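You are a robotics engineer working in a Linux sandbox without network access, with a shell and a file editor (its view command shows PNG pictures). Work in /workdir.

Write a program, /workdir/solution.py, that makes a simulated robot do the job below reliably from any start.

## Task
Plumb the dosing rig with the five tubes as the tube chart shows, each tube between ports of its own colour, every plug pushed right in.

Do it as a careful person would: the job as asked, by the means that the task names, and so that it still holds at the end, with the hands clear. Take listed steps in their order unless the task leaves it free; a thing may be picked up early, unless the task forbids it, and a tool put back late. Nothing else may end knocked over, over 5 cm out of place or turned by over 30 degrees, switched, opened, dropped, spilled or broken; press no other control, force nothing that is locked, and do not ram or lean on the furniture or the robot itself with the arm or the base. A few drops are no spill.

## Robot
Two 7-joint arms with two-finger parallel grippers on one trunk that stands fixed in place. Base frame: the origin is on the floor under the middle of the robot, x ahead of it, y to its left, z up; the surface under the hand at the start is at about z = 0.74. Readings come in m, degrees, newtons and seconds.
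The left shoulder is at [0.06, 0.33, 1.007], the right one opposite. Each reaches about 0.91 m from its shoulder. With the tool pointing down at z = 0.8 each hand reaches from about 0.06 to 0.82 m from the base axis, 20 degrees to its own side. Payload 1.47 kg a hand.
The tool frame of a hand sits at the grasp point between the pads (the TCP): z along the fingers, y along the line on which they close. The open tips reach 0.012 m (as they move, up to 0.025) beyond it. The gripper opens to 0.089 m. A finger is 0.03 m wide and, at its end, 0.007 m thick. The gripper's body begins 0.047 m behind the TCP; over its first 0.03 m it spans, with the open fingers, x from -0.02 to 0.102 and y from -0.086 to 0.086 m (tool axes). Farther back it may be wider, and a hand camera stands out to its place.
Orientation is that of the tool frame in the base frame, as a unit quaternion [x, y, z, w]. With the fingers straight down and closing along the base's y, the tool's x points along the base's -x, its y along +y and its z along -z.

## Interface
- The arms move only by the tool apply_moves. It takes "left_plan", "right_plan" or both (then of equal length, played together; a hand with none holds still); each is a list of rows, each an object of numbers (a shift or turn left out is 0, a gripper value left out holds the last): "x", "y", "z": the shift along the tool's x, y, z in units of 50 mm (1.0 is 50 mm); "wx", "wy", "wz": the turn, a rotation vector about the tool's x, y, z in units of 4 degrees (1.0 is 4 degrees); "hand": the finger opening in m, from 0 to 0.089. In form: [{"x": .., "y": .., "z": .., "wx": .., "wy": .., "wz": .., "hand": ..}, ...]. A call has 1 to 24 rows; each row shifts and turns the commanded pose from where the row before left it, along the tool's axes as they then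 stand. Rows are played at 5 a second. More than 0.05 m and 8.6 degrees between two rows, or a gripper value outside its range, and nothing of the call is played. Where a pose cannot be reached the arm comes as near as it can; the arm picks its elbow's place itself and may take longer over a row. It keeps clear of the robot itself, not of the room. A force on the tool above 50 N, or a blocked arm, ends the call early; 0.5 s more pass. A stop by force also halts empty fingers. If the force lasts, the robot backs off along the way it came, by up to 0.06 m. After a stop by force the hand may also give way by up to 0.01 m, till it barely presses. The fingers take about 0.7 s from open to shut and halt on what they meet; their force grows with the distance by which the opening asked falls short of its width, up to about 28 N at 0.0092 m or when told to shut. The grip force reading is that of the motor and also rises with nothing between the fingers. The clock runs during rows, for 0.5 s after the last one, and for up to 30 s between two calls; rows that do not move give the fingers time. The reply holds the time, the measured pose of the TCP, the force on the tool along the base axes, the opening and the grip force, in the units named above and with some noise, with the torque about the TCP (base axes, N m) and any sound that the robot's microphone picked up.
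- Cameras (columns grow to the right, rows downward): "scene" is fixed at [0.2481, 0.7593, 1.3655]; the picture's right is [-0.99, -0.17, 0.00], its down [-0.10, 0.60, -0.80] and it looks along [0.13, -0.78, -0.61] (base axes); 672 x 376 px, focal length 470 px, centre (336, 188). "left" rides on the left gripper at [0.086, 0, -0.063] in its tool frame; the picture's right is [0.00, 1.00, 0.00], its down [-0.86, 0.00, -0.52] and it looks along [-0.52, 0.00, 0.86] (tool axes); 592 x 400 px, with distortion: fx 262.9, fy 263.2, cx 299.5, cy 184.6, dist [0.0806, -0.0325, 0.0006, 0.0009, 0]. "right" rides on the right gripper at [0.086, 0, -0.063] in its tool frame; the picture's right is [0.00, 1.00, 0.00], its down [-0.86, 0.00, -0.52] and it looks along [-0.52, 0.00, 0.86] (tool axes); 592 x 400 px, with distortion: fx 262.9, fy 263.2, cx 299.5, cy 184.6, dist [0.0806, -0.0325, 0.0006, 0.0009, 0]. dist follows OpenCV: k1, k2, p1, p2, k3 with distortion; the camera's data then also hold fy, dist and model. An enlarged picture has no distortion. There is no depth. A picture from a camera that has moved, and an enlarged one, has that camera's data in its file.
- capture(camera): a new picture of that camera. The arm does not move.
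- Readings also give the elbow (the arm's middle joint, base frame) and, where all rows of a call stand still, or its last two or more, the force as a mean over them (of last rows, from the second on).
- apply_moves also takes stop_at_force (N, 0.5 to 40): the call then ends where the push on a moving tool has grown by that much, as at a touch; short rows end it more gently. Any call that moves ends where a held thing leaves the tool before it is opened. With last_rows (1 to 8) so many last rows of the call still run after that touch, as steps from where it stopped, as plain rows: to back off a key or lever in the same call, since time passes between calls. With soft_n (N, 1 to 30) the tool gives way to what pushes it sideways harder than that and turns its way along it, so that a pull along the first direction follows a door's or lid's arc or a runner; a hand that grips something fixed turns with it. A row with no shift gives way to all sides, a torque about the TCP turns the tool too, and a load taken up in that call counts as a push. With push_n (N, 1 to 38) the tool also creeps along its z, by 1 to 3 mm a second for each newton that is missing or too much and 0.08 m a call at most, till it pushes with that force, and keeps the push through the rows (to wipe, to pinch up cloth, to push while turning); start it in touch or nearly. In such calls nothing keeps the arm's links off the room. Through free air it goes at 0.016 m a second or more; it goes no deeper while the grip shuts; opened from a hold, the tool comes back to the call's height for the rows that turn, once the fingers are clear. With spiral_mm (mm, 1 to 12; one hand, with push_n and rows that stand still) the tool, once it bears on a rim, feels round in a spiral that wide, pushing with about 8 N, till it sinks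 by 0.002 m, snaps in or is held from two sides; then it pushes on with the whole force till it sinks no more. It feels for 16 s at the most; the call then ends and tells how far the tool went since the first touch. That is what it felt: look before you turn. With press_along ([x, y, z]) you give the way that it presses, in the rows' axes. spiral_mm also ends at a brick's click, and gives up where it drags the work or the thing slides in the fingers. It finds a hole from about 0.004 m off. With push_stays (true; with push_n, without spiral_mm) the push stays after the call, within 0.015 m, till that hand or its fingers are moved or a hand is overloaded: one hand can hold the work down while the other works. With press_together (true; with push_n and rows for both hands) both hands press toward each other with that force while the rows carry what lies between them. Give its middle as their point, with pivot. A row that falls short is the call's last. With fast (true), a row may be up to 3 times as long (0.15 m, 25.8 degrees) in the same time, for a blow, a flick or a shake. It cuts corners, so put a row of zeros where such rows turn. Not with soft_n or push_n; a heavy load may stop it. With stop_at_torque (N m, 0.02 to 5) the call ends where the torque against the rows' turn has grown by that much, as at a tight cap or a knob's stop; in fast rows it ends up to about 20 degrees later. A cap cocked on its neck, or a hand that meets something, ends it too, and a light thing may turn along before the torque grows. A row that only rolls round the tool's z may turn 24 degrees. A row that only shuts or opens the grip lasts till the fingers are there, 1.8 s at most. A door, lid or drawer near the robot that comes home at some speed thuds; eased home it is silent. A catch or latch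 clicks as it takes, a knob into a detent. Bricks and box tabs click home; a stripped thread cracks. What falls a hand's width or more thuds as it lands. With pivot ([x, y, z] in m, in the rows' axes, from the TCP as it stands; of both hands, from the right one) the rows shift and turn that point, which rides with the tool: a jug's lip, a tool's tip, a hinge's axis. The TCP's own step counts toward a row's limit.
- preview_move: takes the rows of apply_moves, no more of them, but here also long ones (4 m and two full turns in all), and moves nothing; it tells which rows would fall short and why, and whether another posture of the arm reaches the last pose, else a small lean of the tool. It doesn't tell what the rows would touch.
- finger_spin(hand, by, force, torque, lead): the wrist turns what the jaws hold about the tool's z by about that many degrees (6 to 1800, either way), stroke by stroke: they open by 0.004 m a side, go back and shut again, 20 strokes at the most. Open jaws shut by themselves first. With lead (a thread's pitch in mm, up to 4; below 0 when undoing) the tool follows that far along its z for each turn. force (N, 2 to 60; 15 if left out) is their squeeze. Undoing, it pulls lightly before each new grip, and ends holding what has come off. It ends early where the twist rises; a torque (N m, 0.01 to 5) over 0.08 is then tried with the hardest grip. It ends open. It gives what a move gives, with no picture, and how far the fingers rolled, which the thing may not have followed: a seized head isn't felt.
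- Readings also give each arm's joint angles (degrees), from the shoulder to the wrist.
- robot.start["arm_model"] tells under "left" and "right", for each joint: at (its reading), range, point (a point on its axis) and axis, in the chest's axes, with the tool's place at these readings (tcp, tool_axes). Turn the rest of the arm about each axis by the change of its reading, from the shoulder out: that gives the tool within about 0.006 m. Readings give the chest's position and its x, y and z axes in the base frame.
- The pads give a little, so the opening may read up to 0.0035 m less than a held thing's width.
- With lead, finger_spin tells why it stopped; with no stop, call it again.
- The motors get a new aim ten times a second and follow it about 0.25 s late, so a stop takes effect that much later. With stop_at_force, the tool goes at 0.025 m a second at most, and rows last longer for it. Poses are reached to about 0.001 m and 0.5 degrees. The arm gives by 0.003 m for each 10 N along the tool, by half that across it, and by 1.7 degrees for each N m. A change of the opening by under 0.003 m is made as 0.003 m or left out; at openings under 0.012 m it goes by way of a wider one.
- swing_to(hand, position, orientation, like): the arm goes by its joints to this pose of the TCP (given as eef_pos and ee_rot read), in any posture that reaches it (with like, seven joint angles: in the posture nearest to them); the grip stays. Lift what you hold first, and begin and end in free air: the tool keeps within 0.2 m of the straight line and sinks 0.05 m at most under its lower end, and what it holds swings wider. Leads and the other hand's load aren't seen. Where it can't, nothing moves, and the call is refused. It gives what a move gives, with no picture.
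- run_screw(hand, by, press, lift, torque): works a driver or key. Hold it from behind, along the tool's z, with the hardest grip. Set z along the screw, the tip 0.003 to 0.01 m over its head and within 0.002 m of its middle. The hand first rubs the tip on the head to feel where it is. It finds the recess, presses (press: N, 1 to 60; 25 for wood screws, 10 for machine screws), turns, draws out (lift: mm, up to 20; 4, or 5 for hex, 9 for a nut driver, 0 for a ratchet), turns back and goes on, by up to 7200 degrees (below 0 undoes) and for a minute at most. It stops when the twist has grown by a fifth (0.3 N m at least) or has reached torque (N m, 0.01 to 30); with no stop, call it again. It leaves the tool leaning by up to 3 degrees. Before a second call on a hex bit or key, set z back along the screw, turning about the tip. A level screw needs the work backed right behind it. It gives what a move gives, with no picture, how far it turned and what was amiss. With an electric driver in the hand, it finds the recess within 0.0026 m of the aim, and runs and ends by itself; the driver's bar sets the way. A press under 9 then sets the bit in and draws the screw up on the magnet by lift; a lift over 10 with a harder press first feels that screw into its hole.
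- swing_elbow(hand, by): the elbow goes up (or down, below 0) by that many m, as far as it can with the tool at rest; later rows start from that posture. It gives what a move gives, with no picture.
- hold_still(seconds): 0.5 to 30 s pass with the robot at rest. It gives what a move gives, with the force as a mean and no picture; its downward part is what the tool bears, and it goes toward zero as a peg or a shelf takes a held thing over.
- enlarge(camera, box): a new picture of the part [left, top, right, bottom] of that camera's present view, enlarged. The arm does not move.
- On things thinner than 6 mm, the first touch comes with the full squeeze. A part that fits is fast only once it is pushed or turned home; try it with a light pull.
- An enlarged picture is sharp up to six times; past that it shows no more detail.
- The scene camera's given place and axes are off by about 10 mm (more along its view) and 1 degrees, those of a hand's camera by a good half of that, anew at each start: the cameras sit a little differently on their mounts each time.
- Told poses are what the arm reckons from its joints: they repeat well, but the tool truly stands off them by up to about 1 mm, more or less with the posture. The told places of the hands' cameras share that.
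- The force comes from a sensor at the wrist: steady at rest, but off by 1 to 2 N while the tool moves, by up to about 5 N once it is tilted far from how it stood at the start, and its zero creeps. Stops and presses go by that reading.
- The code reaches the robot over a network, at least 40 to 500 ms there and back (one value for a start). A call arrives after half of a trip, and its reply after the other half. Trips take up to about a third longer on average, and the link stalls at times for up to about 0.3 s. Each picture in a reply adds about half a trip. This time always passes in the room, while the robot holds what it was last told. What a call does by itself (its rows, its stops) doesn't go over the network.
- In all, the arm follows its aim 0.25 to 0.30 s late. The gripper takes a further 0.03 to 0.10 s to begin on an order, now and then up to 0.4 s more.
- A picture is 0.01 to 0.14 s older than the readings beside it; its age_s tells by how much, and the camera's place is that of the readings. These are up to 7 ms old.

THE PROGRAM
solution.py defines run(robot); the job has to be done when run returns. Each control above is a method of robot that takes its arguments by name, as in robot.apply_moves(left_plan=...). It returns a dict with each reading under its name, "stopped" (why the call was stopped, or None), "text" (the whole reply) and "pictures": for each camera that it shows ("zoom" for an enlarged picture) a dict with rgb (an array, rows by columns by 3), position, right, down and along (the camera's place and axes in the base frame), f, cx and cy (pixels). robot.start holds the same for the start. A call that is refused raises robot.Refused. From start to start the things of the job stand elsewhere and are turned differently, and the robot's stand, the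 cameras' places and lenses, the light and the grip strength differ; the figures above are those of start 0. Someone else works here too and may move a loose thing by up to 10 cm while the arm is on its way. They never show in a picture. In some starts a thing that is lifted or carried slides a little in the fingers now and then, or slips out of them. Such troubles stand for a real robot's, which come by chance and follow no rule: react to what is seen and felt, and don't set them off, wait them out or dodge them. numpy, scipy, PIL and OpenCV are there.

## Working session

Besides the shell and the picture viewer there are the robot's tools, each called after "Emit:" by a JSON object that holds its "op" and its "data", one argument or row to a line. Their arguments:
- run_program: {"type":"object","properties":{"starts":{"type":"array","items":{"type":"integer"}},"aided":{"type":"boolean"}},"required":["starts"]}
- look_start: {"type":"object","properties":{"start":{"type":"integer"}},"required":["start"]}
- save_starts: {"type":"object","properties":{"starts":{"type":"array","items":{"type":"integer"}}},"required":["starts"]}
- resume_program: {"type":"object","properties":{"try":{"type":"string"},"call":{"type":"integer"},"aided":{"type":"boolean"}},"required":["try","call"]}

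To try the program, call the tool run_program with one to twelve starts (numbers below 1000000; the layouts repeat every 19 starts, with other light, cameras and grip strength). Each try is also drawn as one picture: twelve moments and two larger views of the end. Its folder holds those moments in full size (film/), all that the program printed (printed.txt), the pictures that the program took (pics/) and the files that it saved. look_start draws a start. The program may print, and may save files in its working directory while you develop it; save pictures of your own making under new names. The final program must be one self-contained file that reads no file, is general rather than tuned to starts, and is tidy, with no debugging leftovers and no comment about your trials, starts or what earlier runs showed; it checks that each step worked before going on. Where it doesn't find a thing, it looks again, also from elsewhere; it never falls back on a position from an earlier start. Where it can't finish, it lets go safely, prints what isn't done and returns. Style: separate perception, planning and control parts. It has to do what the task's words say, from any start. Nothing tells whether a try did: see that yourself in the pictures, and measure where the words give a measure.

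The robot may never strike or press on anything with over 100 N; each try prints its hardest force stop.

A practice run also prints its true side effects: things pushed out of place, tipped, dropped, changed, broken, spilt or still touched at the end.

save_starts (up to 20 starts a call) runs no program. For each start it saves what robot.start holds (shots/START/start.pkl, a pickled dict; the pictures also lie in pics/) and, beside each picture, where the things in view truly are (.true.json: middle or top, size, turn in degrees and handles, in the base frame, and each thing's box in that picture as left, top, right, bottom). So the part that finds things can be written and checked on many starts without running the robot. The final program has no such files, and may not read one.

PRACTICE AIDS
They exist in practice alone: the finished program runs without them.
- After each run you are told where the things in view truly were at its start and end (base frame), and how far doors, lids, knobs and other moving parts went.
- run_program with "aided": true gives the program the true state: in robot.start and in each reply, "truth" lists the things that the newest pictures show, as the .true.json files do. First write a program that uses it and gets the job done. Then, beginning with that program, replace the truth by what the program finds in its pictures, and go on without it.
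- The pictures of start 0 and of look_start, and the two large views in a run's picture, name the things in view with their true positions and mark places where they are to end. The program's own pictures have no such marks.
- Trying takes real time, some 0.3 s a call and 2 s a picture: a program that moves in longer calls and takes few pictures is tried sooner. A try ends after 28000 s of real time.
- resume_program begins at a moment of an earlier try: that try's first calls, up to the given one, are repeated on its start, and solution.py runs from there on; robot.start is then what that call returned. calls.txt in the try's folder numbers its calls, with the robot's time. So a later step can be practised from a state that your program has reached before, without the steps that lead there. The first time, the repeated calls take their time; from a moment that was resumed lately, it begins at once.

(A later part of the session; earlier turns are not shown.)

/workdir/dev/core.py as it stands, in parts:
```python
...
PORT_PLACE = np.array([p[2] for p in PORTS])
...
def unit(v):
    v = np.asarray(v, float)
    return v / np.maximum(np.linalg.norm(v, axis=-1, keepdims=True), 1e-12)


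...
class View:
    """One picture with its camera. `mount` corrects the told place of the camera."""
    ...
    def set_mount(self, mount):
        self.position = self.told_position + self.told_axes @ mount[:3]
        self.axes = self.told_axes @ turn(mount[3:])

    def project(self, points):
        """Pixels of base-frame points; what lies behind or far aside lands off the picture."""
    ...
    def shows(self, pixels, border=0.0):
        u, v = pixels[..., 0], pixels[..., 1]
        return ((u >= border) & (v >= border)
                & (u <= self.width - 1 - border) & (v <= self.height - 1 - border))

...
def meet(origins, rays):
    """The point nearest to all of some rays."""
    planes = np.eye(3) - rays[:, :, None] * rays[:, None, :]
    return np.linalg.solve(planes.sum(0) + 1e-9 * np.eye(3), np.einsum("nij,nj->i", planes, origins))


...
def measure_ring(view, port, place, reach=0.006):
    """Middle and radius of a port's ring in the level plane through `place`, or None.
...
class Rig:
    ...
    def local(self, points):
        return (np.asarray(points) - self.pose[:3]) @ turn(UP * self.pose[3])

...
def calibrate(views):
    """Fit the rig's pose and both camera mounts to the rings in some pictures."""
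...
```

```bash
cd /workdir; cat src/p2.py src/p3.py src/p4.py src/dbg.py
```

```text
# ======================================================================================
# Planning
# ======================================================================================

CAMERA_PLACE = np.array([0.086, 0.0, -0.063])           # in the tool frame
CAMERA_AXES = Rotation.from_matrix(
    np.array([[0.0, 1.0, 0.0], [-0.857, 0.0, -0.515], [-0.515, 0.0, 0.857]]).T).as_matrix()
FINGER_TIP = 0.0255                                     # reach of nearly shut fingers past the TCP
FINGER_HALF = 0.015
WIDE_OPEN = 0.089
MAST = np.array([[-0.085, 0.0, 0.74], [-0.085, 0.0, 1.9]])

# Solid parts of the bench in the rig's frame, as (low corner, high corner).
RIG_BOXES = np.array([
    ((-0.028, 0.174, 0.0), (0.048, 0.246, 0.066)),      # cleaner
    ((-0.028, 0.103, 0.0), (0.048, 0.167, 0.066)),      # water
    ((-0.036, 0.100, 0.0), (0.052, 0.250, 0.006)),      # their trays
    ((-0.032, -0.086, 0.0), (0.068, 0.086, 0.056)),     # pump
    ((0.023, -0.062, 0.0), (0.062, 0.062, 0.066)),      # its knobs
    ((-0.018, -0.219, 0.0), (0.044, -0.101, 0.040)),    # mixer
    ((-0.014, -0.308, 0.0), (0.062, -0.272, 0.082)),    # spray head and post
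    ((-0.024, -0.334, 0.0), (0.056, -0.246, 0.012)),    # spray tray
    ((0.090, -1.0, 0.0), (0.9, 1.0, 0.10)),             # the charts, leaning back
    ((0.130, -1.0, 0.0), (0.9, 1.0, 0.20)),
    ((0.170, -1.0, 0.0), (0.9, 1.0, 0.32)),
    ((-0.30, 0.38, 0.0), (0.2, 1.0, 0.10)),             # other work at both sides
    ((-0.30, -1.0, 0.0), (0.2, -0.47, 0.10)),
])


def hand_outline(opening):
    """Points on the skin of a hand, in its tool frame."""
    half = opening / 2
    tip = FINGER_TIP - 0.0135 * (opening / WIDE_OPEN) ** 3
    points = []
    fingers = ((0.0, 0.007), (0.008, 0.007), (0.016, 0.007), (0.017, 0.013), (0.028, 0.014),
               (0.040, 0.016), (0.050, 0.022), (0.060, 0.033))
    for (back, thick), side in itertools.product(fingers, (-1, 1)):
        for x, y in itertools.product(np.linspace(-FINGER_HALF, FINGER_HALF, 5), (0.0, thick)):
            points.append((x, side * (half + y), tip - back))
    knuckle = 0.064 + 0.022 * opening / WIDE_OPEN
    body = ((-0.047, 0.017, knuckle - 0.010), (-0.060, 0.019, knuckle), (-0.078, 0.024, 0.060),
            (-0.100, 0.033, 0.052), (-0.125, 0.038, 0.044), (-0.150, 0.040, 0.040))
    for z, x, y in body:
        points += [(sx * x, sy * y, z) for sx in (-1, 0, 1) for sy in np.linspace(-1, 1, 9)]
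    points += itertools.product((-0.056,), (-0.017, 0.0, 0.017), (-0.080, -0.099, -0.118))
    points += itertools.product((0.078, 0.096, 0.115), (-0.022, 0.0, 0.022), (-0.052, -0.072, -0.092))
    points += [(0.04, 0.0, -0.11), (0.06, 0.0, -0.095)]
    return np.array(points)


def camera_pose(eye, target, picture_down):
    """Tool pose that puts the hand's camera at `eye`, looking at `target`."""
    along = unit(np.asarray(target) - eye)
    right = unit(np.cross(picture_down, along))
    axes = np.array([right, np.cross(along, right), along]).T @ CAMERA_AXES.T
    return eye - axes @ CAMERA_PLACE, axes


class Arm:
    """Kinematics of one arm. Joint vectors come in stacks of shape (n, 7)."""

    BALL_RADII = np.array([0.07, 0.07, 0.065, 0.065, 0.07, 0.06, 0.06, 0.07, 0.075, 0.07,
                           0.05, 0.047, 0.062, 0.068, 0.04, 0.035])
    FIRST_WRIST_BALL = 9

    def __init__(self, start, hand):
        model = start["arm_model"][hand]
        chest, origin = np.array(start["chest axes"]).T, np.array(start["chest position"])
        self.zero = np.radians(model["at"])
        self.limits = np.radians(model["range"])
        self.points = np.array(model["point"]) @ chest.T + origin
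        self.axes = unit(np.array(model["axis"]) @ chest.T)
        self.tcp = chest @ model["tcp"] + origin
        self.tool = Rotation.from_matrix(chest @ np.array(model["tool_axes"]).T).as_matrix()
        self.cross = np.cross(np.eye(3), self.axes[:, None])
        self.easy = self.limits + np.radians([[30, -30]])
        self.easy[3] = np.radians([55, 150])

    def frames(self, q):
        """TCP, tool axes, and each joint's point and axis."""
        rotation, shift = np.tile(np.eye(3), (len(q), 1, 1)), np.zeros((len(q), 3))
        points, axes = [], []
        for point, axis, cross, angle in zip(self.points, self.axes, self.cross, (q - self.zero).T):
            points.append(rotation @ point + shift)
            axes.append(rotation @ axis)
            angle = angle[:, None, None]
            rotation = rotation @ (np.eye(3) + np.sin(angle) * cross + (1 - np.cos(angle)) * (cross @ cross))
            shift = points[-1] - rotation @ point
        return rotation @ self.tcp + shift, rotation @ self.tool, np.stack(points, 1), np.stack(axes, 1)

    def strain(self, q):
        """How awkward postures are, and the gradient of that."""
        over = (q - np.clip(q, self.easy[:, 0], self.easy[:, 1])) / 0.35
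        pull = np.array([0.04, 0.03, 0.2, 0.0, 0.0, 0.0, 0.0])
        straight = 0.7 * np.exp(-(q[:, 5] / 0.35) ** 2)
        gradient = 2 * over / 0.35 + 2 * pull * q
        gradient[:, 5] -= 2 * straight * q[:, 5] / 0.35 ** 2
        return (over ** 2 + pull * q ** 2).sum(1) + straight, gradient

    def solve(self, position, axes, seed, steps=12, ease=0.0):
        """Postures near the seeds that reach tool poses; `ease` lets the elbow seek comfort."""
        q = np.array(seed, float)
        for step in range(steps + 1):
            tcp, tool, points, joints = self.frames(q)
            error = np.c_[position - tcp, 0.25 * turn_of(axes @ tool.transpose(0, 2, 1))]
            if step == steps:
                break
            jacobian = np.concatenate([np.cross(joints, tcp[:, None] - points), 0.25 * joints], 2)
            inverse = jacobian @ np.linalg.inv(jacobian.transpose(0, 2, 1) @ jacobian + 5e-5 * np.eye(6))
            change = np.einsum("nij,nj->ni", inverse, error)
            if ease and step < steps - 2:
                wish = -ease * self.strain(q)[1]
                wish -= np.einsum("nij,nkj,nk->ni", inverse, jacobian, wish)
                change += wish / np.maximum(np.abs(wish).max(1, keepdims=True) / 0.08, 1.0)
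            change /= np.maximum(np.abs(change).max(1, keepdims=True) / 0.4, 1.0)
            q = np.clip(q + change, self.limits[:, 0] + 0.06, self.limits[:, 1] - 0.06)
        return q, np.linalg.norm(error, axis=1) < 0.001

    def balls(self, q):
        """Centres of the balls that stand for the arm, from the base to the fingers."""
        tcp, tool, points, axes = self.frames(q)
        shoulder, upper, elbow, wrist = points[:, 0], points[:, 2], points[:, 3], points[:, 4]
        forearm = axes[:, 4] * np.sign(np.sum(axes[:, 4] * (wrist - elbow), 1, keepdims=True))
        links = [shoulder - 0.15 * UP, shoulder, 0.65 * shoulder + 0.35 * upper,
                 0.3 * shoulder + 0.7 * upper, elbow]
        links += [wrist - back * forearm for back in (0.30, 0.22, 0.14, 0.07, 0.0)]
        hand = [(0, 0, -0.245), (0, 0, -0.17), (0, 0, -0.105), (0, 0, -0.055), (0, 0, -0.005),
                (0.096, 0, -0.072)]
        return np.stack(links + [tcp + tool @ np.array(p) for p in hand], 1)


def segment_distance(points, ends):
    """Distance of points (..., 3) to each of some segments (n, 2, 3)."""
    start, span = ends[:, 0], ends[:, 1] - ends[:, 0]
    offset = points[..., None, :] - start
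    along = np.clip((offset * span).sum(-1) / np.maximum((span * span).sum(-1), 1e-12), 0, 1)
    return np.linalg.norm(offset - along[..., None] * span, axis=-1)


class Room:
    """What an arm has to keep clear of."""

    def __init__(self, arms):
        self.arms = arms
        self.rig = None
        self.plugs = np.zeros((0, 2, 3))        # axes of the plugs' bodies
        self.tubes = np.zeros((0, 3))           # points along the tubes

    def solid_distance(self, points):
        """Distance of points to the bench and the rig."""
        if self.rig is None:
            return points[..., 2] - TABLE_Z - 0.11 - 0.2 * (points[..., 0] > 0.64)
        distance = points[..., 2] - TABLE_Z
        local = self.rig.local(points)
        for low, high in RIG_BOXES:
            outside = np.maximum(low - local, local - high)
            gap = np.linalg.norm(np.maximum(outside, 0), axis=-1) + np.minimum(outside.max(-1), 0)
            distance = np.minimum(distance, gap)
        return distance

    def arm_clearance(self, hand, q, other_q=None):
        """Least gap between the links and the room, the mast, the arm's base or the other arm."""
        arm = self.arms[hand]
        balls, radii, wrist = arm.balls(q), Arm.BALL_RADII, Arm.FIRST_WRIST_BALL
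        gaps = [self.solid_distance(balls[:, 4:wrist + 3]) - radii[4:wrist + 3],
                segment_distance(balls[:, 2:], MAST[None])[..., 0] - radii[2:] - 0.04]
        pairs = [(slice(wrist, None), balls[:, :4], radii[:4])]
        if other_q is not None:
            other = self.arms[other_hand(hand)].balls(other_q[None])
            pairs.append((slice(2, None), other, radii + 0.02))
        for part, centres, sizes in pairs:
            gap = np.linalg.norm(balls[:, part, None] - centres[:, None], axis=-1) - radii[part, None] - sizes
            gaps.append(gap.reshape(len(q), -1))
        return np.concatenate(gaps, 1).min(1)

    def free_clearance(self, hand, q, other_q, opening):
        """Like arm_clearance, with the hand also kept off the bench, the rig and the tubes."""
        arm = self.arms[hand]
        tcp, tool = arm.frames(q)[:2]
        skin = tcp[:, None] + hand_outline(opening)[::5] @ tool.transpose(0, 2, 1)
        gap = np.minimum(self.arm_clearance(hand, q, other_q), self.solid_distance(skin).min(1) - 0.015)
        raised = self.tubes[self.tubes[:, 2] > TABLE_Z + 0.03]
        if len(raised):
            reach = np.linalg.norm(arm.balls(q)[:, -6:, None] - raised, axis=-1).min(2)
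            gap = np.minimum(gap, (reach - Arm.BALL_RADII[-6:]).min(1) + 0.01)
        return gap


def other_hand(hand):
    return HANDS[1 - HANDS.index(hand)]


SEEDS = np.radians([(j1, 10, j3, 120, j5, 65, j7) for j1, j3 in ((10, 0), (60, 0), (60, -40), (10, 40))
                    for j5 in (0, -100, 100) for j7 in (-140, -50, 50, 140)])


def plan_posture(room, hand, position, axes, q_now, other_q, opening):
    """The most comfortable free posture that reaches a tool pose, or None."""
    arm = room.arms[hand]
    q, reached = arm.solve(position, axes, np.vstack([q_now, SEEDS]), steps=36, ease=0.3)
    gap = room.free_clearance(hand, q, other_q, opening)
    cost = arm.strain(q)[0] + 0.1 * np.abs(q - q_now).sum(1) + 30 * np.clip(0.03 - gap, 0, None)
    cost[~reached | (gap < 0.0)] = np.inf
    return q[np.argmin(cost)] if np.isfinite(cost.min()) else None


def plan_route(room, hand, q_from, q_to, other_q, opening):
    """Postures to swing through so that the arm stays clear, or None."""
    def gaps(starts, ends, count):
        share = np.linspace(0, 1, count)[:, None, None]
        q = (starts * (1 - share) + ends * share).reshape(-1, 7)
        return room.free_clearance(hand, q, other_q, opening).reshape(count, -1).min(0)

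    needed = min(0.01, room.free_clearance(hand, np.array([q_from, q_to]), other_q, opening).min() - 0.003)
    if gaps(q_from, q_to, 24)[0] >= needed:
        return [q_to]
    arm, random = room.arms[hand], np.random.default_rng(0)
    for spread in (0.2, 0.35, 0.5, 0.8):
        share = random.uniform(0.05, 0.95, (60, 1))
        vias = q_from * (1 - share) + q_to * share + random.normal(0, spread, (60, 7))
        vias[:, 1] -= spread
        vias = np.clip(vias, arm.easy[:, 0] - 0.2, arm.easy[:, 1] + 0.2)
        vias = vias[room.free_clearance(hand, vias, other_q, opening) > 0.02]
        length = np.linalg.norm(vias - q_from, axis=1) + np.linalg.norm(vias - q_to, axis=1)
        for via in vias[np.argsort(length)][:25]:
            if gaps(np.array([q_from, via]), np.array([via, q_to]), 20).min() >= needed:
                return [via, q_to]
    return None


# ======================================================================================
# Control
# ======================================================================================

class Setback(Exception):
    """A step did not work out; the job goes on from a fresh look."""


class Hands:
    """The robot's two arms and their cameras, with the latest readings."""

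    def __init__(self, robot):
        self.robot = robot
        self.reading = robot.start
        self.arms = {hand: Arm(robot.start, hand) for hand in HANDS}
        self.room = Room(self.arms)

    def call(self, name, **arguments):
        try:
            self.reading = getattr(self.robot, name)(**arguments)
        except self.robot.Refused as refusal:
            raise Setback(f"{name} refused: {refusal}") from None
        return self.reading

    def pose(self, hand):
        return (np.array(self.reading[hand + "_eef_pos"], float),
                Rotation.from_quat(self.reading[hand + "_ee_rot"]).as_matrix())

    def joints(self, hand):
        return np.radians(self.reading[hand + "_joint angles"])

    def opening(self, hand):
        return float(self.reading[hand + "_opening"])

    def force(self, hand):
        return np.array(self.reading[hand + "_wrist_force"], float)

    def look(self, hand, box=None):
        if box is None:
            picture = self.robot.capture(camera=hand)["pictures"][hand]
        else:
            picture = self.robot.enlarge(camera=hand, box=[int(v) for v in box])["pictures"]["zoom"]
        return View(picture, hand, self.room.rig.mounts[hand] if self.room.rig else None)

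    def grip(self, hand, opening):
        self.call("apply_moves", **{hand + "_plan": [{"hand": float(opening)}]})

    def slide(self, hand, position, axes=None, step=0.02, opening=None, **options):
        """Move the tool in a straight line. Returns why it stopped early, or None."""
        start, start_axes = self.pose(hand)
        spin = np.zeros(3) if axes is None else turn_of(start_axes.T @ axes)
        shift = position - start
        count = int(max(1, np.ceil(np.linalg.norm(shift) / step), np.ceil(np.linalg.norm(spin) / 0.09)))
        rows = []
        for k in range(count):
            along = (start_axes @ turn(spin * k / count)).T @ shift / count / 0.05
            values = np.r_[along, np.degrees(spin) / count / 4]
            rows.append(dict(zip(("x", "y", "z", "wx", "wy", "wz"), map(float, values))))
        if opening is not None:
            rows[0]["hand"] = float(opening)
        for first in range(0, count, 24):
            stopped = self.call("apply_moves", **{hand + "_plan": rows[first:first + 24]}, **options)["stopped"]
            if stopped:
                return stopped
        return None

    def swing(self, hand, q, splits=2):
        """Go by the joints to a posture, in shorter hops if the robot will not do it in one."""
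        tcp, tool = (part[0] for part in self.arms[hand].frames(q[None])[:2])
        try:
            self.call("swing_to", hand=hand, position=tcp.tolist(), like=np.degrees(q).tolist(),
                      orientation=Rotation.from_matrix(tool).as_quat().tolist())
        except Setback:
            if splits:
                self.swing(hand, (self.joints(hand) + q) / 2, splits - 1)
                self.swing(hand, q, splits - 1)
                return
            self.slide(hand, tcp, tool)
        if np.linalg.norm(self.pose(hand)[0] - tcp) > 0.015:
            raise Setback(f"the {hand} arm fell short: {self.reading['stopped']}")

    def travel(self, hand, q):
        """Bring an empty hand to a posture along a free route."""
        if np.abs(q - self.joints(hand)).max() < 0.01:
            return
        route = plan_route(self.room, hand, self.joints(hand), q, self.joints(other_hand(hand)),
                           self.opening(hand))
        if route is None:
            raise Setback(f"no free route for the {hand} arm")
        for posture in route:
            self.swing(hand, posture)

    def reach(self, hand, position, axes):
        """Bring an empty hand to a tool pose along a free route."""
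        q = plan_posture(self.room, hand, position, axes, self.joints(hand),
                         self.joints(other_hand(hand)), self.opening(hand))
        if q is None:
            raise Setback(f"the {hand} hand cannot reach {np.round(position, 3)}")
        self.travel(hand, q)

    def park(self, hand):
        """Take a hand out of the other's way."""
        position = np.array([0.27, 0.54 * SIDE[hand], 1.08])
        if np.linalg.norm(self.pose(hand)[0] - position) > 0.02:
            self.reach(hand, position, turn(UP * SIDE[hand] * -0.5) @ np.diag([-1.0, 1.0, -1.0]))

    def look_from(self, hand, eye, target, picture_down=(1.0, 0.0, 0.0)):
        self.reach(hand, *camera_pose(np.asarray(eye, float), target, np.asarray(picture_down, float)))
        return self.look(hand)


def find_rig(hands):
    """Find the rig, then view it with each hand turned several ways to calibrate the cameras."""
    views = [View(hands.robot.start["pictures"][hand], hand) for hand in HANDS]
    rig = calibrate(views)
    for x, hand in itertools.product((0.50, 0.60, 0.40), HANDS):
        if rig is None:
            hands.park(other_hand(hand))
            views.append(hands.look_from(hand, (x - 0.12, 0.1 * SIDE[hand], 1.10), (x, 0.0, 0.79)))
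            rig = calibrate(views)
    if rig is None:
        raise Setback("the rig is not in sight")
    hands.room.rig = rig
    for hand in HANDS:
        hands.park(other_hand(hand))
        side = SIDE[hand]
        for eye, target, picture_down in CALIBRATION_VIEWS:
            mirror = np.array([1.0, side, 1.0])
            shift = np.array([0.0, -0.04, 0.0])
            try:
                views.append(hands.look_from(hand, rig.place(mirror * eye + shift),
                                             rig.place(mirror * target + shift),
                                             rig.direction(mirror * picture_down)))
            except Setback as setback:
                print("skipped a view:", setback)
    hands.room.rig = calibrate(views) or rig
    return views

CALIBRATION_VIEWS = (
    ((-0.08, 0.10, 0.27), (0.02, 0.06, 0.05), (1.0, 0.0, 0.0)),
    ((-0.03, -0.02, 0.26), (-0.02, 0.12, 0.05), (0.0, 1.0, 0.0)),
    ((-0.04, 0.06, 0.25), (-0.04, 0.06, 0.05), (-1.0, 0.0, 0.0)),
    ((-0.03, 0.16, 0.26), (-0.02, 0.02, 0.05), (0.0, -1.0, 0.0)),
)
SURVEY_VIEWS = (
    ((-0.13, 0.02, 0.34), (-0.04, 0.00, 0.0)),
    ((-0.24, 0.19, 0.32), (-0.05, 0.16, 0.0)),
)

def survey_views(hands):
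    rig = hands.room.rig
    views = []
    first = min(HANDS, key=lambda hand: abs(hands.pose(hand)[0][1]))
    for hand in (first, other_hand(first)):
        hands.park(other_hand(hand))
        mirror, shift = np.array([1.0, SIDE[hand], 1.0]), np.array([0.0, -0.05, 0.0])
        for eye, target in SURVEY_VIEWS:
            views.append(hands.look_from(hand, rig.place(mirror * eye + shift), rig.place(mirror * target + shift)))
    return views

def run(robot):
    hands = Hands(robot)
    views = find_rig(hands)
    print(hands.room.rig)
    views2 = survey_views(hands)

# ---- development wrapper
import pickle, time, traceback
np.set_printoptions(precision=4, suppress=True, linewidth=220)
LOG = []
class _Spy:
    def __init__(s, robot):
        s.r = robot; s.start = robot.start; s.Refused = robot.Refused; s.n = 0; s.last = robot.start; s.t0 = time.time()
        s.trace = open('trace.txt', 'w')
    def __getattr__(s, name):
        def f(**kw):
            t = time.time()
            try: r = getattr(s.r, name)(**kw)
            except s.Refused as e:
                print('REFUSED', name, e, file=s.trace); raise
            s.n += 1
            if name in ('capture', 'enlarge'):
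                p = dict(list(r['pictures'].values())[0]); p['rgb'] = cv2.imencode('.png', np.ascontiguousarray(p['rgb']))[1]
                LOG.append(dict(n=s.n, cam=kw['camera'], pic=p, box=kw.get('box'), truth=r.get('truth'), read={k: v for k, v in s.last.items() if k not in ('pictures', 'truth', 'arm_model')}))
                print(s.n, name, kw, 'view', len(LOG) - 1, file=s.trace, flush=True)
            elif 't' in r:
                s.last = r; h = kw.get('hand') or ('left' if 'left_plan' in kw else 'right')
                ex = [l for l in r['text'].split('\n') if not l.startswith(('left_', 'right_', 'chest', 't:')) and 'joints allow' not in l]
                print(s.n, name, h, 't', r['t'], 'w%.0f+%.1f' % (t - s.t0, time.time() - t), r[h + '_eef_pos'], 'q', np.round(r[h + '_joint angles']).astype(int).tolist(), 'F', r[h + '_wrist_force'], 'o', r[h + '_opening'], {k: v for k, v in kw.items() if k in ('stop_at_force', 'push_n', 'spiral_mm')}, ex, file=s.trace, flush=True)
            return r
        return f
_run = run
def run(robot):
    global SPY
    SPY = _Spy(robot)
    try: _run(SPY)
    finally:
        pickle.dump(LOG, open('log.pkl', 'wb'))
        print('calls', SPY.n, 'wall %.0f' % (time.time() - SPY.t0), 'cpu %.0f' % time.process_time())
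```

Emit:
{"op": "run_program", "data": {
  "starts": [0,9,14],
  "aided": true
}}

```text
start 0: the program ran to its end; ended at 65 s after 27 calls; force stops 0; side effects: none; picture: runs/008_start0/film.png
truly, at the start (base frame, m): green tube middle [0.272, 0.068, 0.744]; green tube plug middle [0.291, 0.224, 0.747], turned -7.0 degrees; green tube plug middle [0.25, -0.087, 0.748], turned -175.0 degrees; blue tube middle [0.26, -0.07, 0.743]; blue tube plug middle [0.254, 0.087, 0.747], turned 173.0 degrees; blue tube plug middle [0.268, -0.227, 0.747], turned 22.0 degrees; green tube middle [0.332, 0.103, 0.743]; green tube plug middle [0.334, 0.26, 0.747], turned 178.0 degrees; green tube plug middle [0.331, -0.054, 0.747], turned 1.0 degrees; blue tube middle [0.339, -0.037, 0.743]; blue tube plug middle [0.346, 0.12, 0.747], turned 173.0 degrees; blue tube plug middle [0.333, -0.194, 0.747], turned 4.0 degrees; yellow tube middle [0.391, 0.171, 0.743]; yellow tube plug middle [0.382, 0.328, 0.747], turned 177.0 degrees; yellow tube plug middle [0.401, 0.014, 0.747], turned 8.0 degrees; purple carpet specimen middle [0.36, 0.525, 0.745], turned -92.0 degrees
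truly, at the end (base frame, m): green tube middle [0.272, 0.068, 0.744]; green tube plug middle [0.291, 0.224, 0.747], turned -7.0 degrees; green tube plug middle [0.25, -0.087, 0.748], turned -175.0 degrees; blue tube middle [0.26, -0.07, 0.743]; blue tube plug middle [0.254, 0.087, 0.747], turned 173.0 degrees; blue tube plug middle [0.268, -0.227, 0.747], turned 22.0 degrees; green tube middle [0.332, 0.103, 0.743]; green tube plug middle [0.334, 0.26, 0.747], turned 178.0 degrees; green tube plug middle [0.331, -0.054, 0.747], turned 1.0 degrees; blue tube middle [0.339, -0.037, 0.743]; blue tube plug middle [0.346, 0.12, 0.747], turned 173.0 degrees; blue tube plug middle [0.333, -0.194, 0.747], turned 4.0 degrees; yellow tube middle [0.391, 0.171, 0.743]; yellow tube plug middle [0.382, 0.328, 0.747], turned 177.0 degrees; yellow tube plug middle [0.401, 0.014, 0.747], turned 8.0 degrees; pressure bar middle [0.28, -0.595, 0.754], turned -88.0 degrees
Rig(pose=array([0.4774, 0.0953, 0.7398, 0.0062]), mounts={'left': array([-0.0042,  0.0016, -0.0012,  0.0084,  0.0003, -0.0009]), 'right': array([-0.0093, -0.0065,  0.0105, -0.0027, -0.0037, -0.0177])})
calls 27 wall 41 cpu 2

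start 9: the program ran to its end; ended at 63 s after 27 calls; force stops 0; side effects: none; picture: runs/008_start9/film.png
truly, at the start (base frame, m): green tube middle [0.414, 0.028, 0.744]; green tube plug middle [0.39, 0.183, 0.747], turned -176.0 degrees; green tube plug middle [0.461, -0.121, 0.747], turned 20.0 degrees; blue tube middle [0.422, -0.078, 0.744]; blue tube plug middle [0.453, 0.071, 0.752], turned 66.0 degrees; blue tube plug middle [0.447, -0.23, 0.747], turned -162.0 degrees; green tube middle [0.452, 0.12, 0.743]; green tube plug middle [0.429, 0.275, 0.747], turned 179.0 degrees; green tube plug middle [0.476, -0.035, 0.747], turned 18.0 degrees; blue tube middle [0.497, -0.045, 0.743]; blue tube plug middle [0.501, 0.112, 0.747], turned 174.0 degrees; blue tube plug middle [0.495, -0.202, 0.747], turned 5.0 degrees; yellow tube middle [0.551, 0.143, 0.743]; yellow tube plug middle [0.56, 0.3, 0.747], turned 170.0 degrees; yellow tube plug middle [0.542, -0.014, 0.747], turned 1.0 degrees
truly, at the end (base frame, m): green tube middle [0.414, 0.028, 0.744]; green tube plug middle [0.39, 0.183, 0.747], turned -176.0 degrees; green tube plug middle [0.461, -0.121, 0.747], turned 20.0 degrees; blue tube middle [0.422, -0.078, 0.744]; blue tube plug middle [0.453, 0.071, 0.752], turned 66.0 degrees; blue tube plug middle [0.447, -0.23, 0.747], turned -162.0 degrees; green tube middle [0.452, 0.12, 0.743]; green tube plug middle [0.429, 0.275, 0.747], turned 179.0 degrees; green tube plug middle [0.476, -0.035, 0.747], turned 18.0 degrees; blue tube middle [0.497, -0.045, 0.743]; blue tube plug middle [0.501, 0.112, 0.747], turned 174.0 degrees; blue tube plug middle [0.495, -0.202, 0.747], turned 5.0 degrees; yellow tube middle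 [0.551, 0.143, 0.743]; yellow tube plug middle [0.56, 0.3, 0.747], turned 170.0 degrees; yellow tube plug middle [0.542, -0.014, 0.747], turned 1.0 degrees; pressure bar middle [0.43, -0.595, 0.754], turned -88.0 degrees
Rig(pose=array([ 0.6292,  0.0951,  0.7395, -0.0055]), mounts={'left': array([-0.0014, -0.0051,  0.0046, -0.0056, -0.0048,  0.0116]), 'right': array([ 0.0039, -0.0022, -0.0114,  0.0072,  0.0034, -0.0067])})
calls 27 wall 41 cpu 2

start 14: the program ran to its end; ended at 58 s after 28 calls; force stops 0; side effects: none; picture: runs/008_start14/film.png
truly, at the start (base frame, m): green tube middle [0.282, 0.049, 0.743]; green tube plug middle [0.297, 0.205, 0.747], turned 174.0 degrees; green tube plug middle [0.27, -0.108, 0.747], turned -4.0 degrees; blue tube middle [0.272, -0.07, 0.75]; blue tube plug middle [0.33, 0.072, 0.747], turned -35.0 degrees; blue tube plug middle [0.265, -0.224, 0.747], turned -170.0 degrees; green tube middle [0.377, 0.099, 0.743]; green tube plug middle [0.397, 0.255, 0.747], turned 172.0 degrees; green tube plug middle [0.359, -0.057, 0.747], turned -6.0 degrees; blue tube middle [0.282, 0.004, 0.747]; blue tube plug middle [0.336, 0.15, 0.748], turned -21.0 degrees; blue tube plug middle [0.202, -0.12, 0.717], turned -142.0 degrees; yellow tube middle [0.446, 0.084, 0.743]; yellow tube plug middle [0.44, 0.241, 0.747], turned 175.0 degrees; yellow tube plug middle [0.453, -0.073, 0.747], turned 6.0 degrees; purple carpet specimen middle [0.41, 0.425, 0.745], turned -92.0 degrees
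truly, at the end (base frame, m): green tube middle [0.282, 0.049, 0.743]; green tube plug middle [0.297, 0.205, 0.747], turned 174.0 degrees; green tube plug middle [0.27, -0.108, 0.747], turned -4.0 degrees; blue tube middle [0.272, -0.07, 0.75]; blue tube plug middle [0.33, 0.072, 0.747], turned -35.0 degrees; blue tube plug middle [0.265, -0.224, 0.747], turned -170.0 degrees; green tube middle [0.377, 0.099, 0.743]; green tube plug middle [0.397, 0.255, 0.747], turned 172.0 degrees; green tube plug middle [0.359, -0.057, 0.747], turned -6.0 degrees; blue tube middle [0.282, 0.004, 0.747]; blue tube plug middle [0.336, 0.15, 0.748], turned -21.0 degrees; blue tube plug middle [0.202, -0.12, 0.717], turned -142.0 degrees; yellow tube middle [0.446, 0.084, 0.743]; yellow tube plug middle [0.44, 0.241, 0.747], turned 175.0 degrees; yellow tube plug middle [0.453, -0.073, 0.747], turned 6.0 degrees; red carpet specimen middle [0.405, -0.53, 0.757], turned -88.0 degrees
Rig(pose=array([ 0.5271, -0.0045,  0.7403,  0.0081]), mounts={'left': array([ 0.0024,  0.0021, -0.0089,  0.0096, -0.012 , -0.0035]), 'right': array([-0.0008,  0.0037,  0.0062,  0.0017,  0.0128,  0.0001])})
calls 28 wall 39 cpu 2
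```

```bash
cd /workdir; cat dev/pics.py; cat runs/008_start14/trace.txt; python3 dev/pics.py 008_start14 0,1,2,3,8,9,10,11 2 800
```

```text
import sys,glob,numpy as np,cv2,os
fs=sorted(glob.glob(sys.argv[1]+'/pics/*.png'))
if len(sys.argv)>2 and sys.argv[2]!='all': fs=[fs[int(i)] for i in sys.argv[2].split(',')]
nc=int(sys.argv[3]) if len(sys.argv)>3 else 2
W=int(sys.argv[4]) if len(sys.argv)>4 else 592; H=W*400//592
ims=[]
for f in fs:
    im=cv2.imread(f); s=min(W/im.shape[1],H/im.shape[0]); im=cv2.resize(im,None,fx=s,fy=s,interpolation=cv2.INTER_AREA); c=np.zeros((H,W,3),np.uint8); c[:min(H,im.shape[0]),:min(W,im.shape[1])]=im[:H,:W]
    cv2.putText(c,os.path.basename(f)[:-4],(5,18),0,0.55,(0,0,255),2); ims.append(c)
while len(ims)%nc: ims.append(ims[0]*0)
cv2.imwrite('dev/v.png',np.vstack([np.hstack(ims[i:i+nc]) for i in range(0,len(ims),nc)]))
1 swing_to right t 6.1 w0+2.9 [0.2699, -0.5404, 1.08] q [-10, -40, -24, 129, -15, 88, 123] F [-0.1, 0.1, 0.0] o 0.0888 {} []
2 swing_to left t 8.2 w3+1.4 [0.5195, 0.0408, 0.9387] q [-10, 21, 43, 102, -2, 63, -149] F [-0.6, -0.6, 1.4] o 0.0888 {} []
3 capture {'camera': 'left'} view 0
4 swing_to left t 11.3 w6+1.4 [0.4947, 0.0234, 0.9409] q [25, 13, 12, 106, -7, 61, -49] F [0.1, 0.1, -0.9] o 0.0888 {} []
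5 capture {'camera': 'left'} view 1
6 swing_to left t 15.1 w8+1.7 [0.4404, 0.0136, 0.8913] q [38, 1, 7, 136, -49, 28, 86] F [0.6, -0.8, -1.1] o 0.0888 {} []
7 capture {'camera': 'left'} view 2
8 swing_to left t 17.1 w10+0.9 [0.4946, 0.0256, 0.941] q [32, 10, 4, 110, 0, 56, 126] F [0.0, 0.1, 0.1] o 0.0888 {} []
9 capture {'camera': 'left'} view 3
10 swing_to left t 19.3 w12+1.1 [0.2689, 0.5401, 1.0806] q [-27, -37, -13, 130, -7, 86, 114] F [-0.5, 0.2, 0.1] o 0.0888 {} []
11 swing_to right t 25.6 w13+3.0 [0.5201, -0.1328, 0.9388] q [-46, 26, 73, 110, -15, 65, -148] F [0.5, -0.1, -0.2] o 0.0888 {} []
12 capture {'camera': 'right'} view 4
13 swing_to right t 28.5 w17+1.6 [0.4954, -0.1143, 0.9416] q [12, 4, 16, 118, -5, 58, -59] F [0.2, 0.3, -0.1] o 0.0888 {} []
14 capture {'camera': 'right'} view 5
15 swing_to right t 32.2 w19+1.8 [0.4412, -0.1064, 0.8922] q [28, 9, 22, 127, 128, -35, -90] F [-0.7, -0.6, -0.1] o 0.0888 {} []
16 capture {'camera': 'right'} view 6
17 swing_to right t 34.3 w22+1.0 [0.4951, -0.1168, 0.9416] q [-5, 40, 53, 80, 148, -72, -41] F [-0.1, -0.4, 0.0] o 0.0888 {} []
18 capture {'camera': 'right'} view 7
19 swing_to right t 38.2 w24+1.7 [0.3769, 0.2833, 1.0794] q [12, 22, 53, 103, 79, 22, -99] F [2.5, -2.2, -1.8] o 0.0888 {} []
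20 swing_to right t 40.5 w26+1.4 [0.4635, -0.071, 0.9964] q [-4, 13, 36, 98, 4, 84, -150] F [1.0, 0.2, -0.1] o 0.0888 {} []
21 capture {'camera': 'right'} view 8
22 swing_to right t 43.1 w28+1.3 [0.3741, -0.2401, 0.9965] q [58, -39, -37, 140, -18, 72, -147] F [0.3, -0.2, -0.1] o 0.0888 {} []
23 capture {'camera': 'right'} view 9
24 swing_to right t 49.5 w30+3.2 [0.2702, -0.5403, 1.0801] q [-10, -40, -24, 129, -15, 88, 123] F [0.2, 0.0, 0.1] o 0.0888 {} []
25 swing_to left t 55.4 w33+3.0 [0.4626, -0.0404, 0.9958] q [30, 24, 10, 80, 8, 87, -143] F [-0.9, 0.8, 1.2] o 0.0888 {} []
26 capture {'camera': 'left'} view 10
27 swing_to left t 57.6 w37+1.1 [0.3713, 0.1283, 0.9967] q [45, -23, -13, 134, -1, 65, -147] F [0.1, 0.1, 0.4] o 0.0888 {} []
28 capture {'camera': 'left'} view 11Traceback (most recent call last):
  File "/workdir/dev/pics.py", line 3, in <module>
    if len(sys.argv)>2 and sys.argv[2]!='all': fs=[fs[int(i)] for i in sys.argv[2].split(',')]
                                                   ~~^^^^^^^^
IndexError: list index out of range
```

View /workdir/dev/v.png

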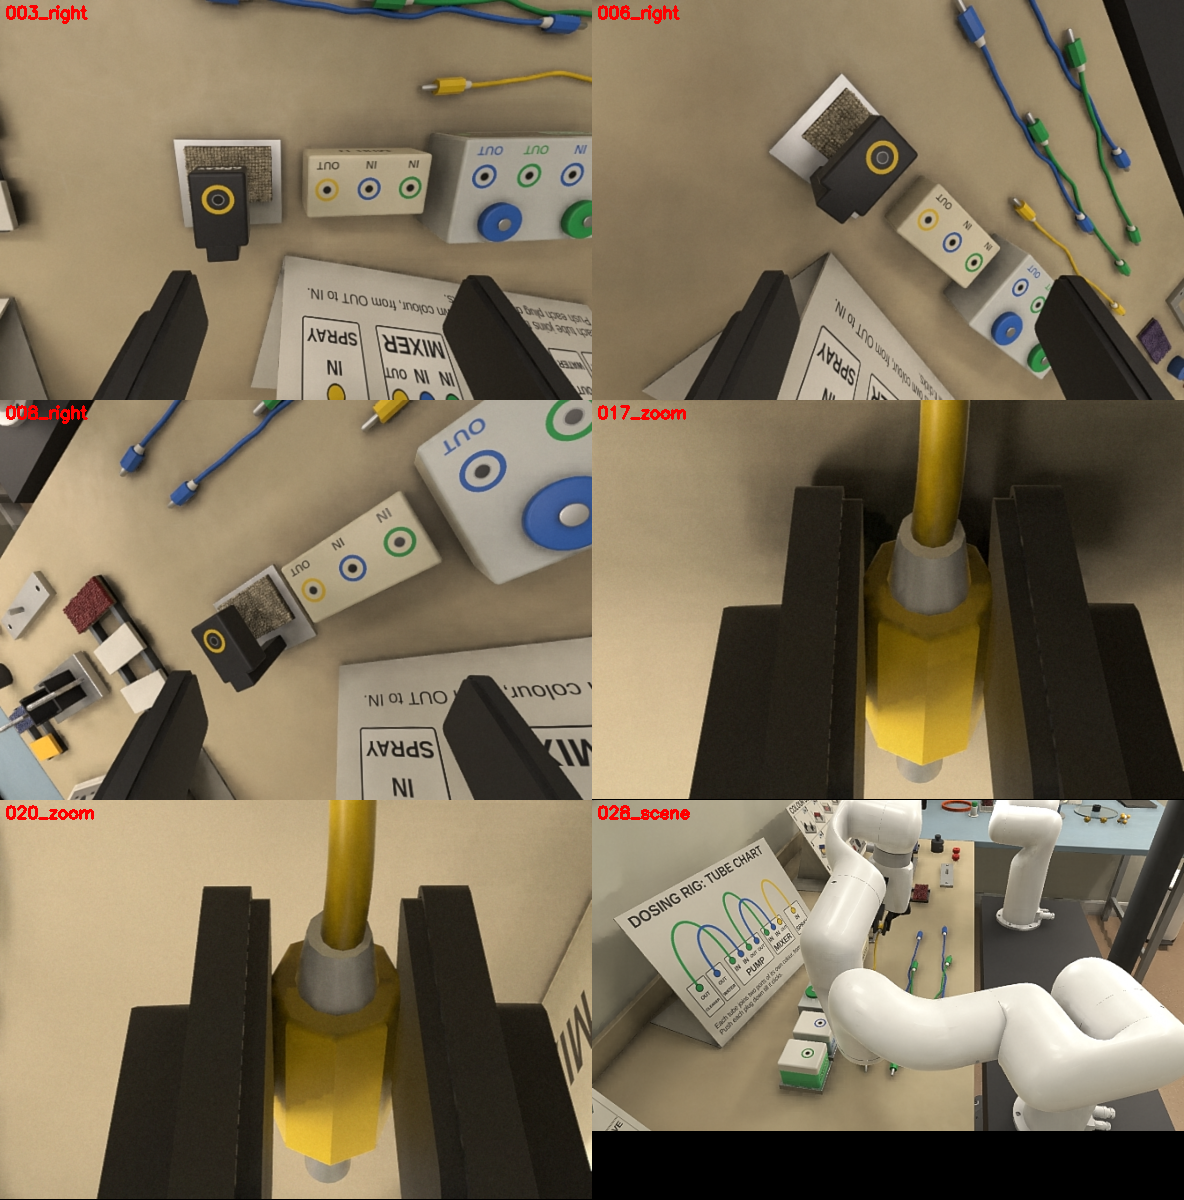

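```bash
cd /workdir; ls runs/008_start14/pics | head -40; python3 dev/pics.py runs/008_start14 3,4,5,6,11,12,13,14 2 700
```

```text
000_left.json
000_left.png
000_right.json
000_right.png
000_scene.json
000_scene.png
004_left.json
004_left.png
007_left.json
007_left.png
009_left.json
009_left.png
012_left.json
012_left.png
016_right.json
016_right.png
018_right.json
018_right.png
021_right.json
021_right.png
023_right.json
023_right.png
027_right.json
027_right.png
029_right.json
029_right.png
035_left.json
035_left.png
037_left.json
037_left.png
```

View /workdir/dev/v.png

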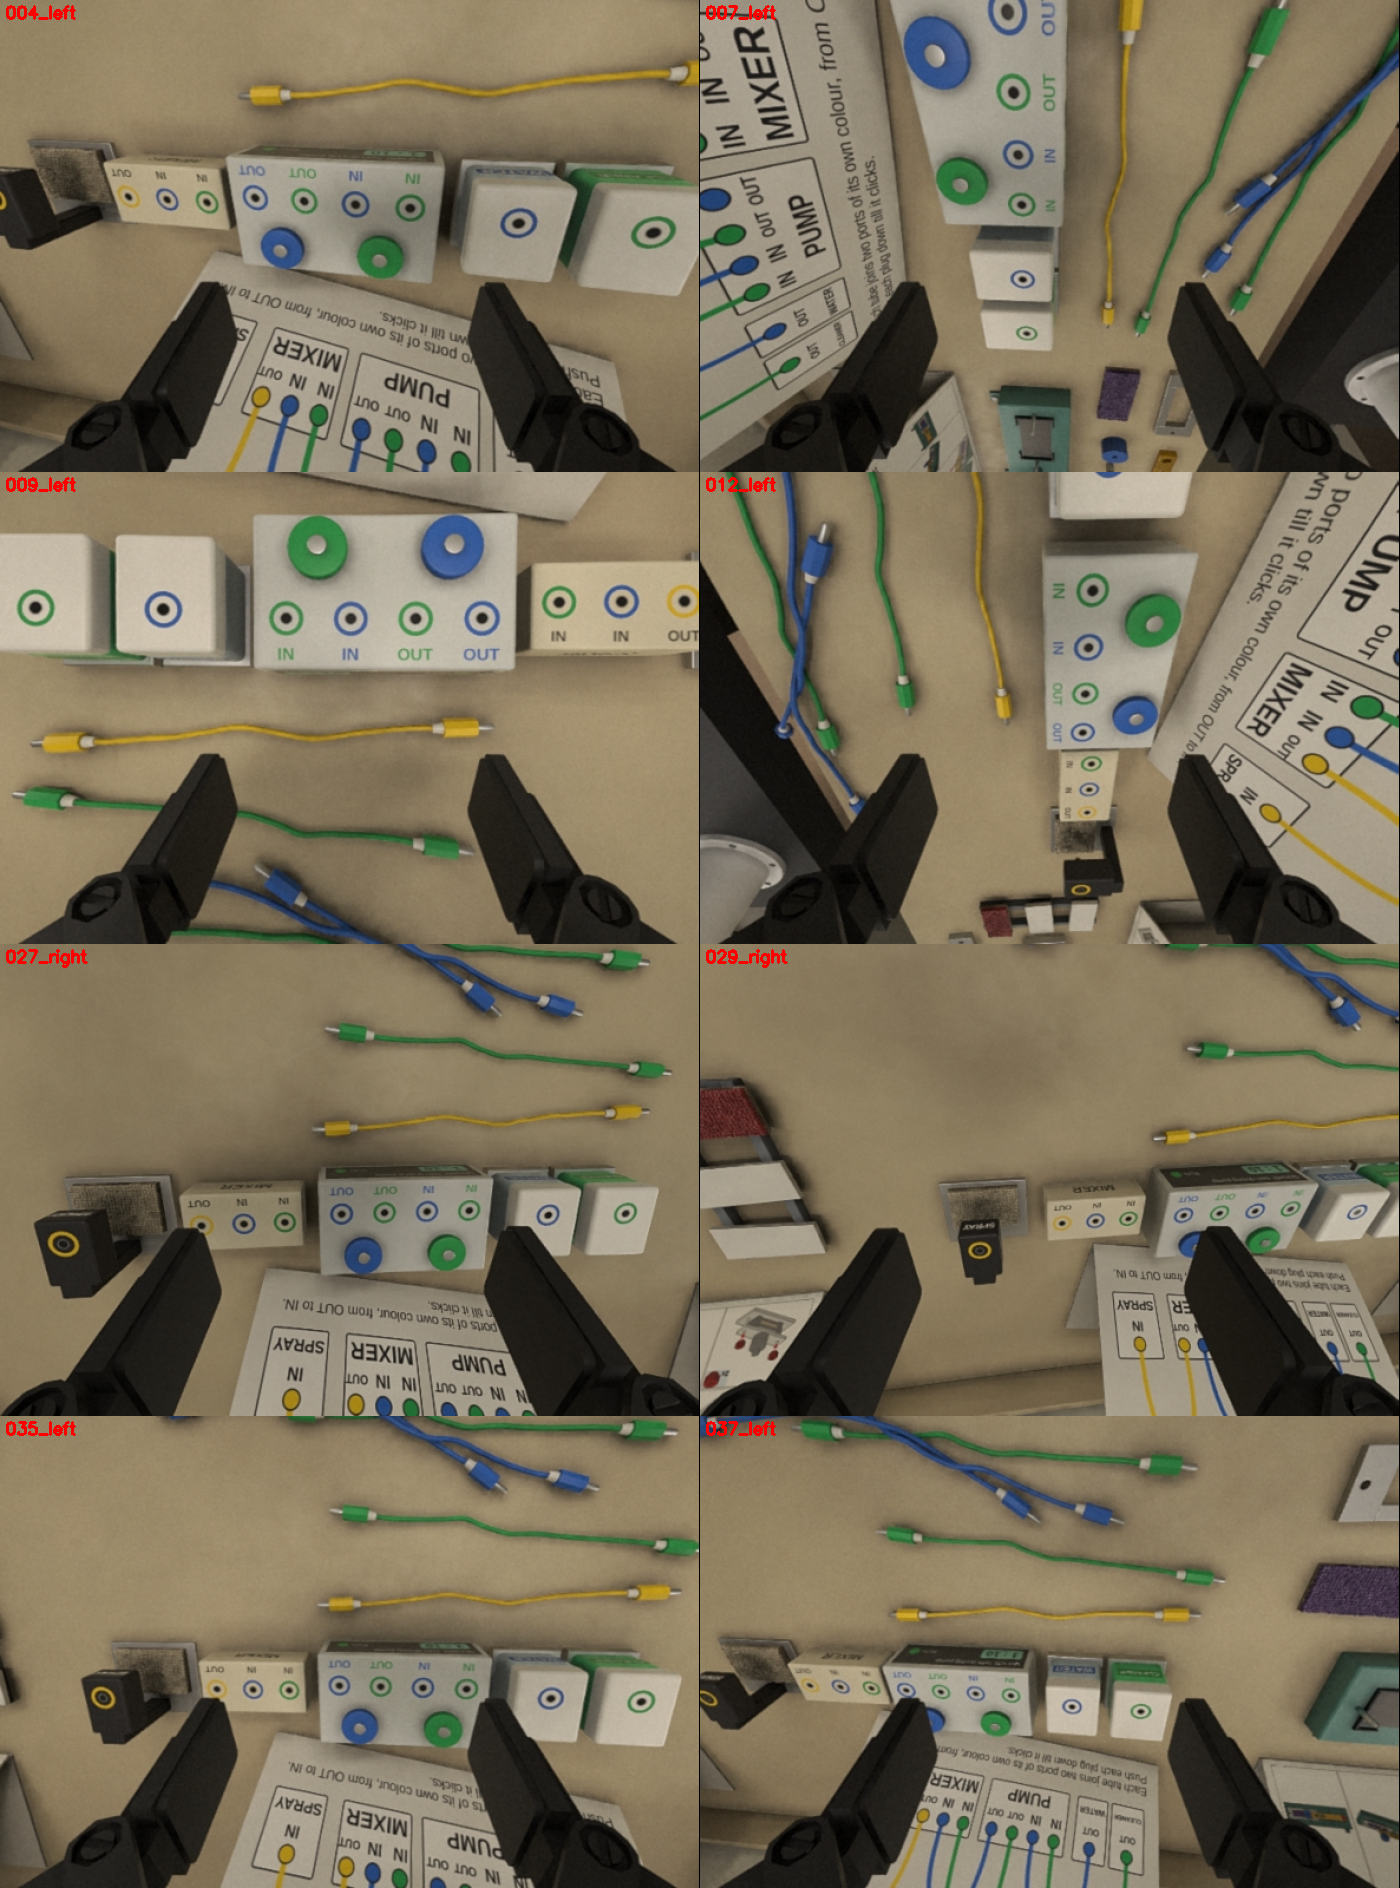

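```bash
cd /workdir; cat > dev/ld.py <<'E'
import sys,pickle,numpy as np,cv2,json,glob
sys.path.insert(0,'/workdir/dev')
import core
from core import *
np.set_printoptions(precision=4,suppress=True,linewidth=220)
def load(run):
    L=pickle.load(open(f'/workdir/runs/{run}/log.pkl','rb'))
    for e in L: e['pic']['rgb']=cv2.imdecode(e['pic']['rgb'],1)
    return L
def views(L,rig=None):
    return [View(e['pic'],e['cam'],rig.mounts[e['cam']] if rig else None) for e in L]
E
cat > dev/t9.py <<'E'
from ld import *
for run in ['008_start0','008_start9','008_start14']:
    L=load(run); V=views(L); rig=calibrate(V); 
    for v in V: v.set_mount(rig.mounts[v.hand])
    print(run,rig.pose)
    for port in range(10):
        O=[];R=[];rad=[];used=[]
        for i,v in enumerate(V):
            p=rig.port(port)
            if not v.shows(v.project(p)) or unit(v.position-p)[2]<0.45: continue
            r=measure_ring(v,port,p,0.012 if port==9 else 0.004)
            if r is None: continue
            O.append(v.position);R.append(unit(r[0]-v.position));rad.append(r[1]);used.append(i)
        if len(O)>1:
            O=np.array(O);R=np.array(R);X=meet(O,R)
            res=np.linalg.norm(np.cross(X-O,R),axis=1)
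            print(port,(rig.local(X)-PORT_PLACE[port])*1000,'res',np.round(res.max()*1000,2),len(O),np.round(np.mean(rad)*1000,2),used)
E
cd dev; python3 t9.py
```

```text
008_start0 [0.4774 0.0953 0.7398 0.0049]
0 [0.0189 0.0674 0.0038] res 0.45 6 9.54 [0, 1, 2, 8, 10, 11]
1 [ 0.2133  0.3168 -0.2209] res 0.76 9 9.52 [0, 1, 2, 4, 7, 8, 9, 10, 11]
2 [ 0.1057  0.0906 -0.1123] res 0.66 11 9.57 [0, 1, 2, 3, 4, 6, 7, 8, 9, 10, 11]
3 [ 0.0608  0.0693 -0.1324] res 0.62 11 9.55 [0, 1, 2, 3, 4, 6, 7, 8, 9, 10, 11]
4 [ 0.0174  0.0628 -0.1162] res 0.64 12 9.58 [0, 1, 2, 3, 4, 5, 6, 7, 8, 9, 10, 11]
5 [ 0.0087 -0.0294 -0.0851] res 0.69 11 9.57 [0, 2, 3, 4, 5, 6, 7, 8, 9, 10, 11]
6 [-0.1006 -0.088  -0.0003] res 0.72 11 9.55 [0, 2, 3, 4, 5, 6, 7, 8, 9, 10, 11]
7 [-0.1832 -0.0714  0.1413] res 0.73 11 9.53 [0, 2, 3, 4, 5, 6, 7, 8, 9, 10, 11]
8 [-0.3408  0.031   0.3099] res 0.76 9 9.53 [0, 3, 4, 5, 6, 8, 9, 10, 11]
9 [ 0.6864  1.6524 -0.1053] res 0.68 3 9.24 [4, 8, 10]
008_start9 [ 0.6291  0.0951  0.7392 -0.0016]
0 [-0.1538 -0.1317  0.2742] res 0.71 7 9.59 [0, 1, 2, 4, 8, 10, 11]
1 [-0.1425 -0.1147  0.4554] res 0.68 9 9.57 [0, 1, 2, 4, 7, 8, 9, 10, 11]
2 [0.0654 0.0576 0.1308] res 1.04 11 9.6 [0, 1, 2, 3, 4, 6, 7, 8, 9, 10, 11]
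3 [ 0.0841  0.0416 -0.0373] res 1.02 11 9.61 [0, 1, 2, 3, 4, 6, 7, 8, 9, 10, 11]
4 [ 0.0942 -0.0515 -0.1944] res 1.04 12 9.6 [0, 1, 2, 3, 4, 5, 6, 7, 8, 9, 10, 11]
5 [ 0.1541 -0.2071 -0.3683] res 0.99 11 9.59 [0, 2, 3, 4, 5, 6, 7, 8, 9, 10, 11]
6 [ 0.2501 -0.455  -0.6566] res 1.01 11 9.58 [0, 2, 3, 4, 5, 6, 7, 8, 9, 10, 11]
7 [ 0.2626 -0.679  -0.7803] res 0.94 11 9.55 [0, 2, 3, 4, 5, 6, 7, 8, 9, 10, 11]
8 [ 0.1366 -0.8504 -0.6373] res 1.18 10 9.55 [0, 3, 4, 5, 6, 7, 8, 9, 10, 11]
9 [ 1.5679 -0.7354 -1.7409] res 1.28 4 9.32 [4, 6, 8, 10]
008_start14 [ 0.5272 -0.0045  0.7401  0.0072]
0 [ 0.2895  0.4068 -0.2622] res 0.89 6 9.54 [0, 1, 2, 8, 10, 11]
1 [ 0.3119  0.3673 -0.3774] res 0.82 9 9.5 [0, 1, 2, 4, 7, 8, 9, 10, 11]
2 [ 0.1302  0.0994 -0.1661] res 0.74 11 9.55 [0, 1, 2, 3, 4, 6, 7, 8, 9, 10, 11]
3 [ 0.0634  0.0761 -0.1255] res 0.73 11 9.55 [0, 1, 2, 3, 4, 6, 7, 8, 9, 10, 11]
4 [-0.0234  0.0383 -0.0246] res 0.69 11 9.56 [0, 1, 2, 3, 4, 6, 7, 8, 9, 10, 11]
5 [-0.0838  0.0132  0.1543] res 0.66 12 9.57 [0, 1, 2, 3, 4, 5, 6, 7, 8, 9, 10, 11]
6 [-0.1633  0.0649  0.2086] res 0.59 11 9.54 [0, 2, 3, 4, 5, 6, 7, 8, 9, 10, 11]
7 [-0.2566  0.1316  0.324 ] res 0.71 11 9.52 [0, 2, 3, 4, 5, 6, 7, 8, 9, 10, 11]
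8 [-0.3685  0.269   0.4564] res 0.7 10 9.5 [0, 2, 3, 4, 5, 6, 8, 9, 10, 11]
9 [0.4119 2.4605 0.6535] res 0.68 3 9.11 [4, 8, 10]
```

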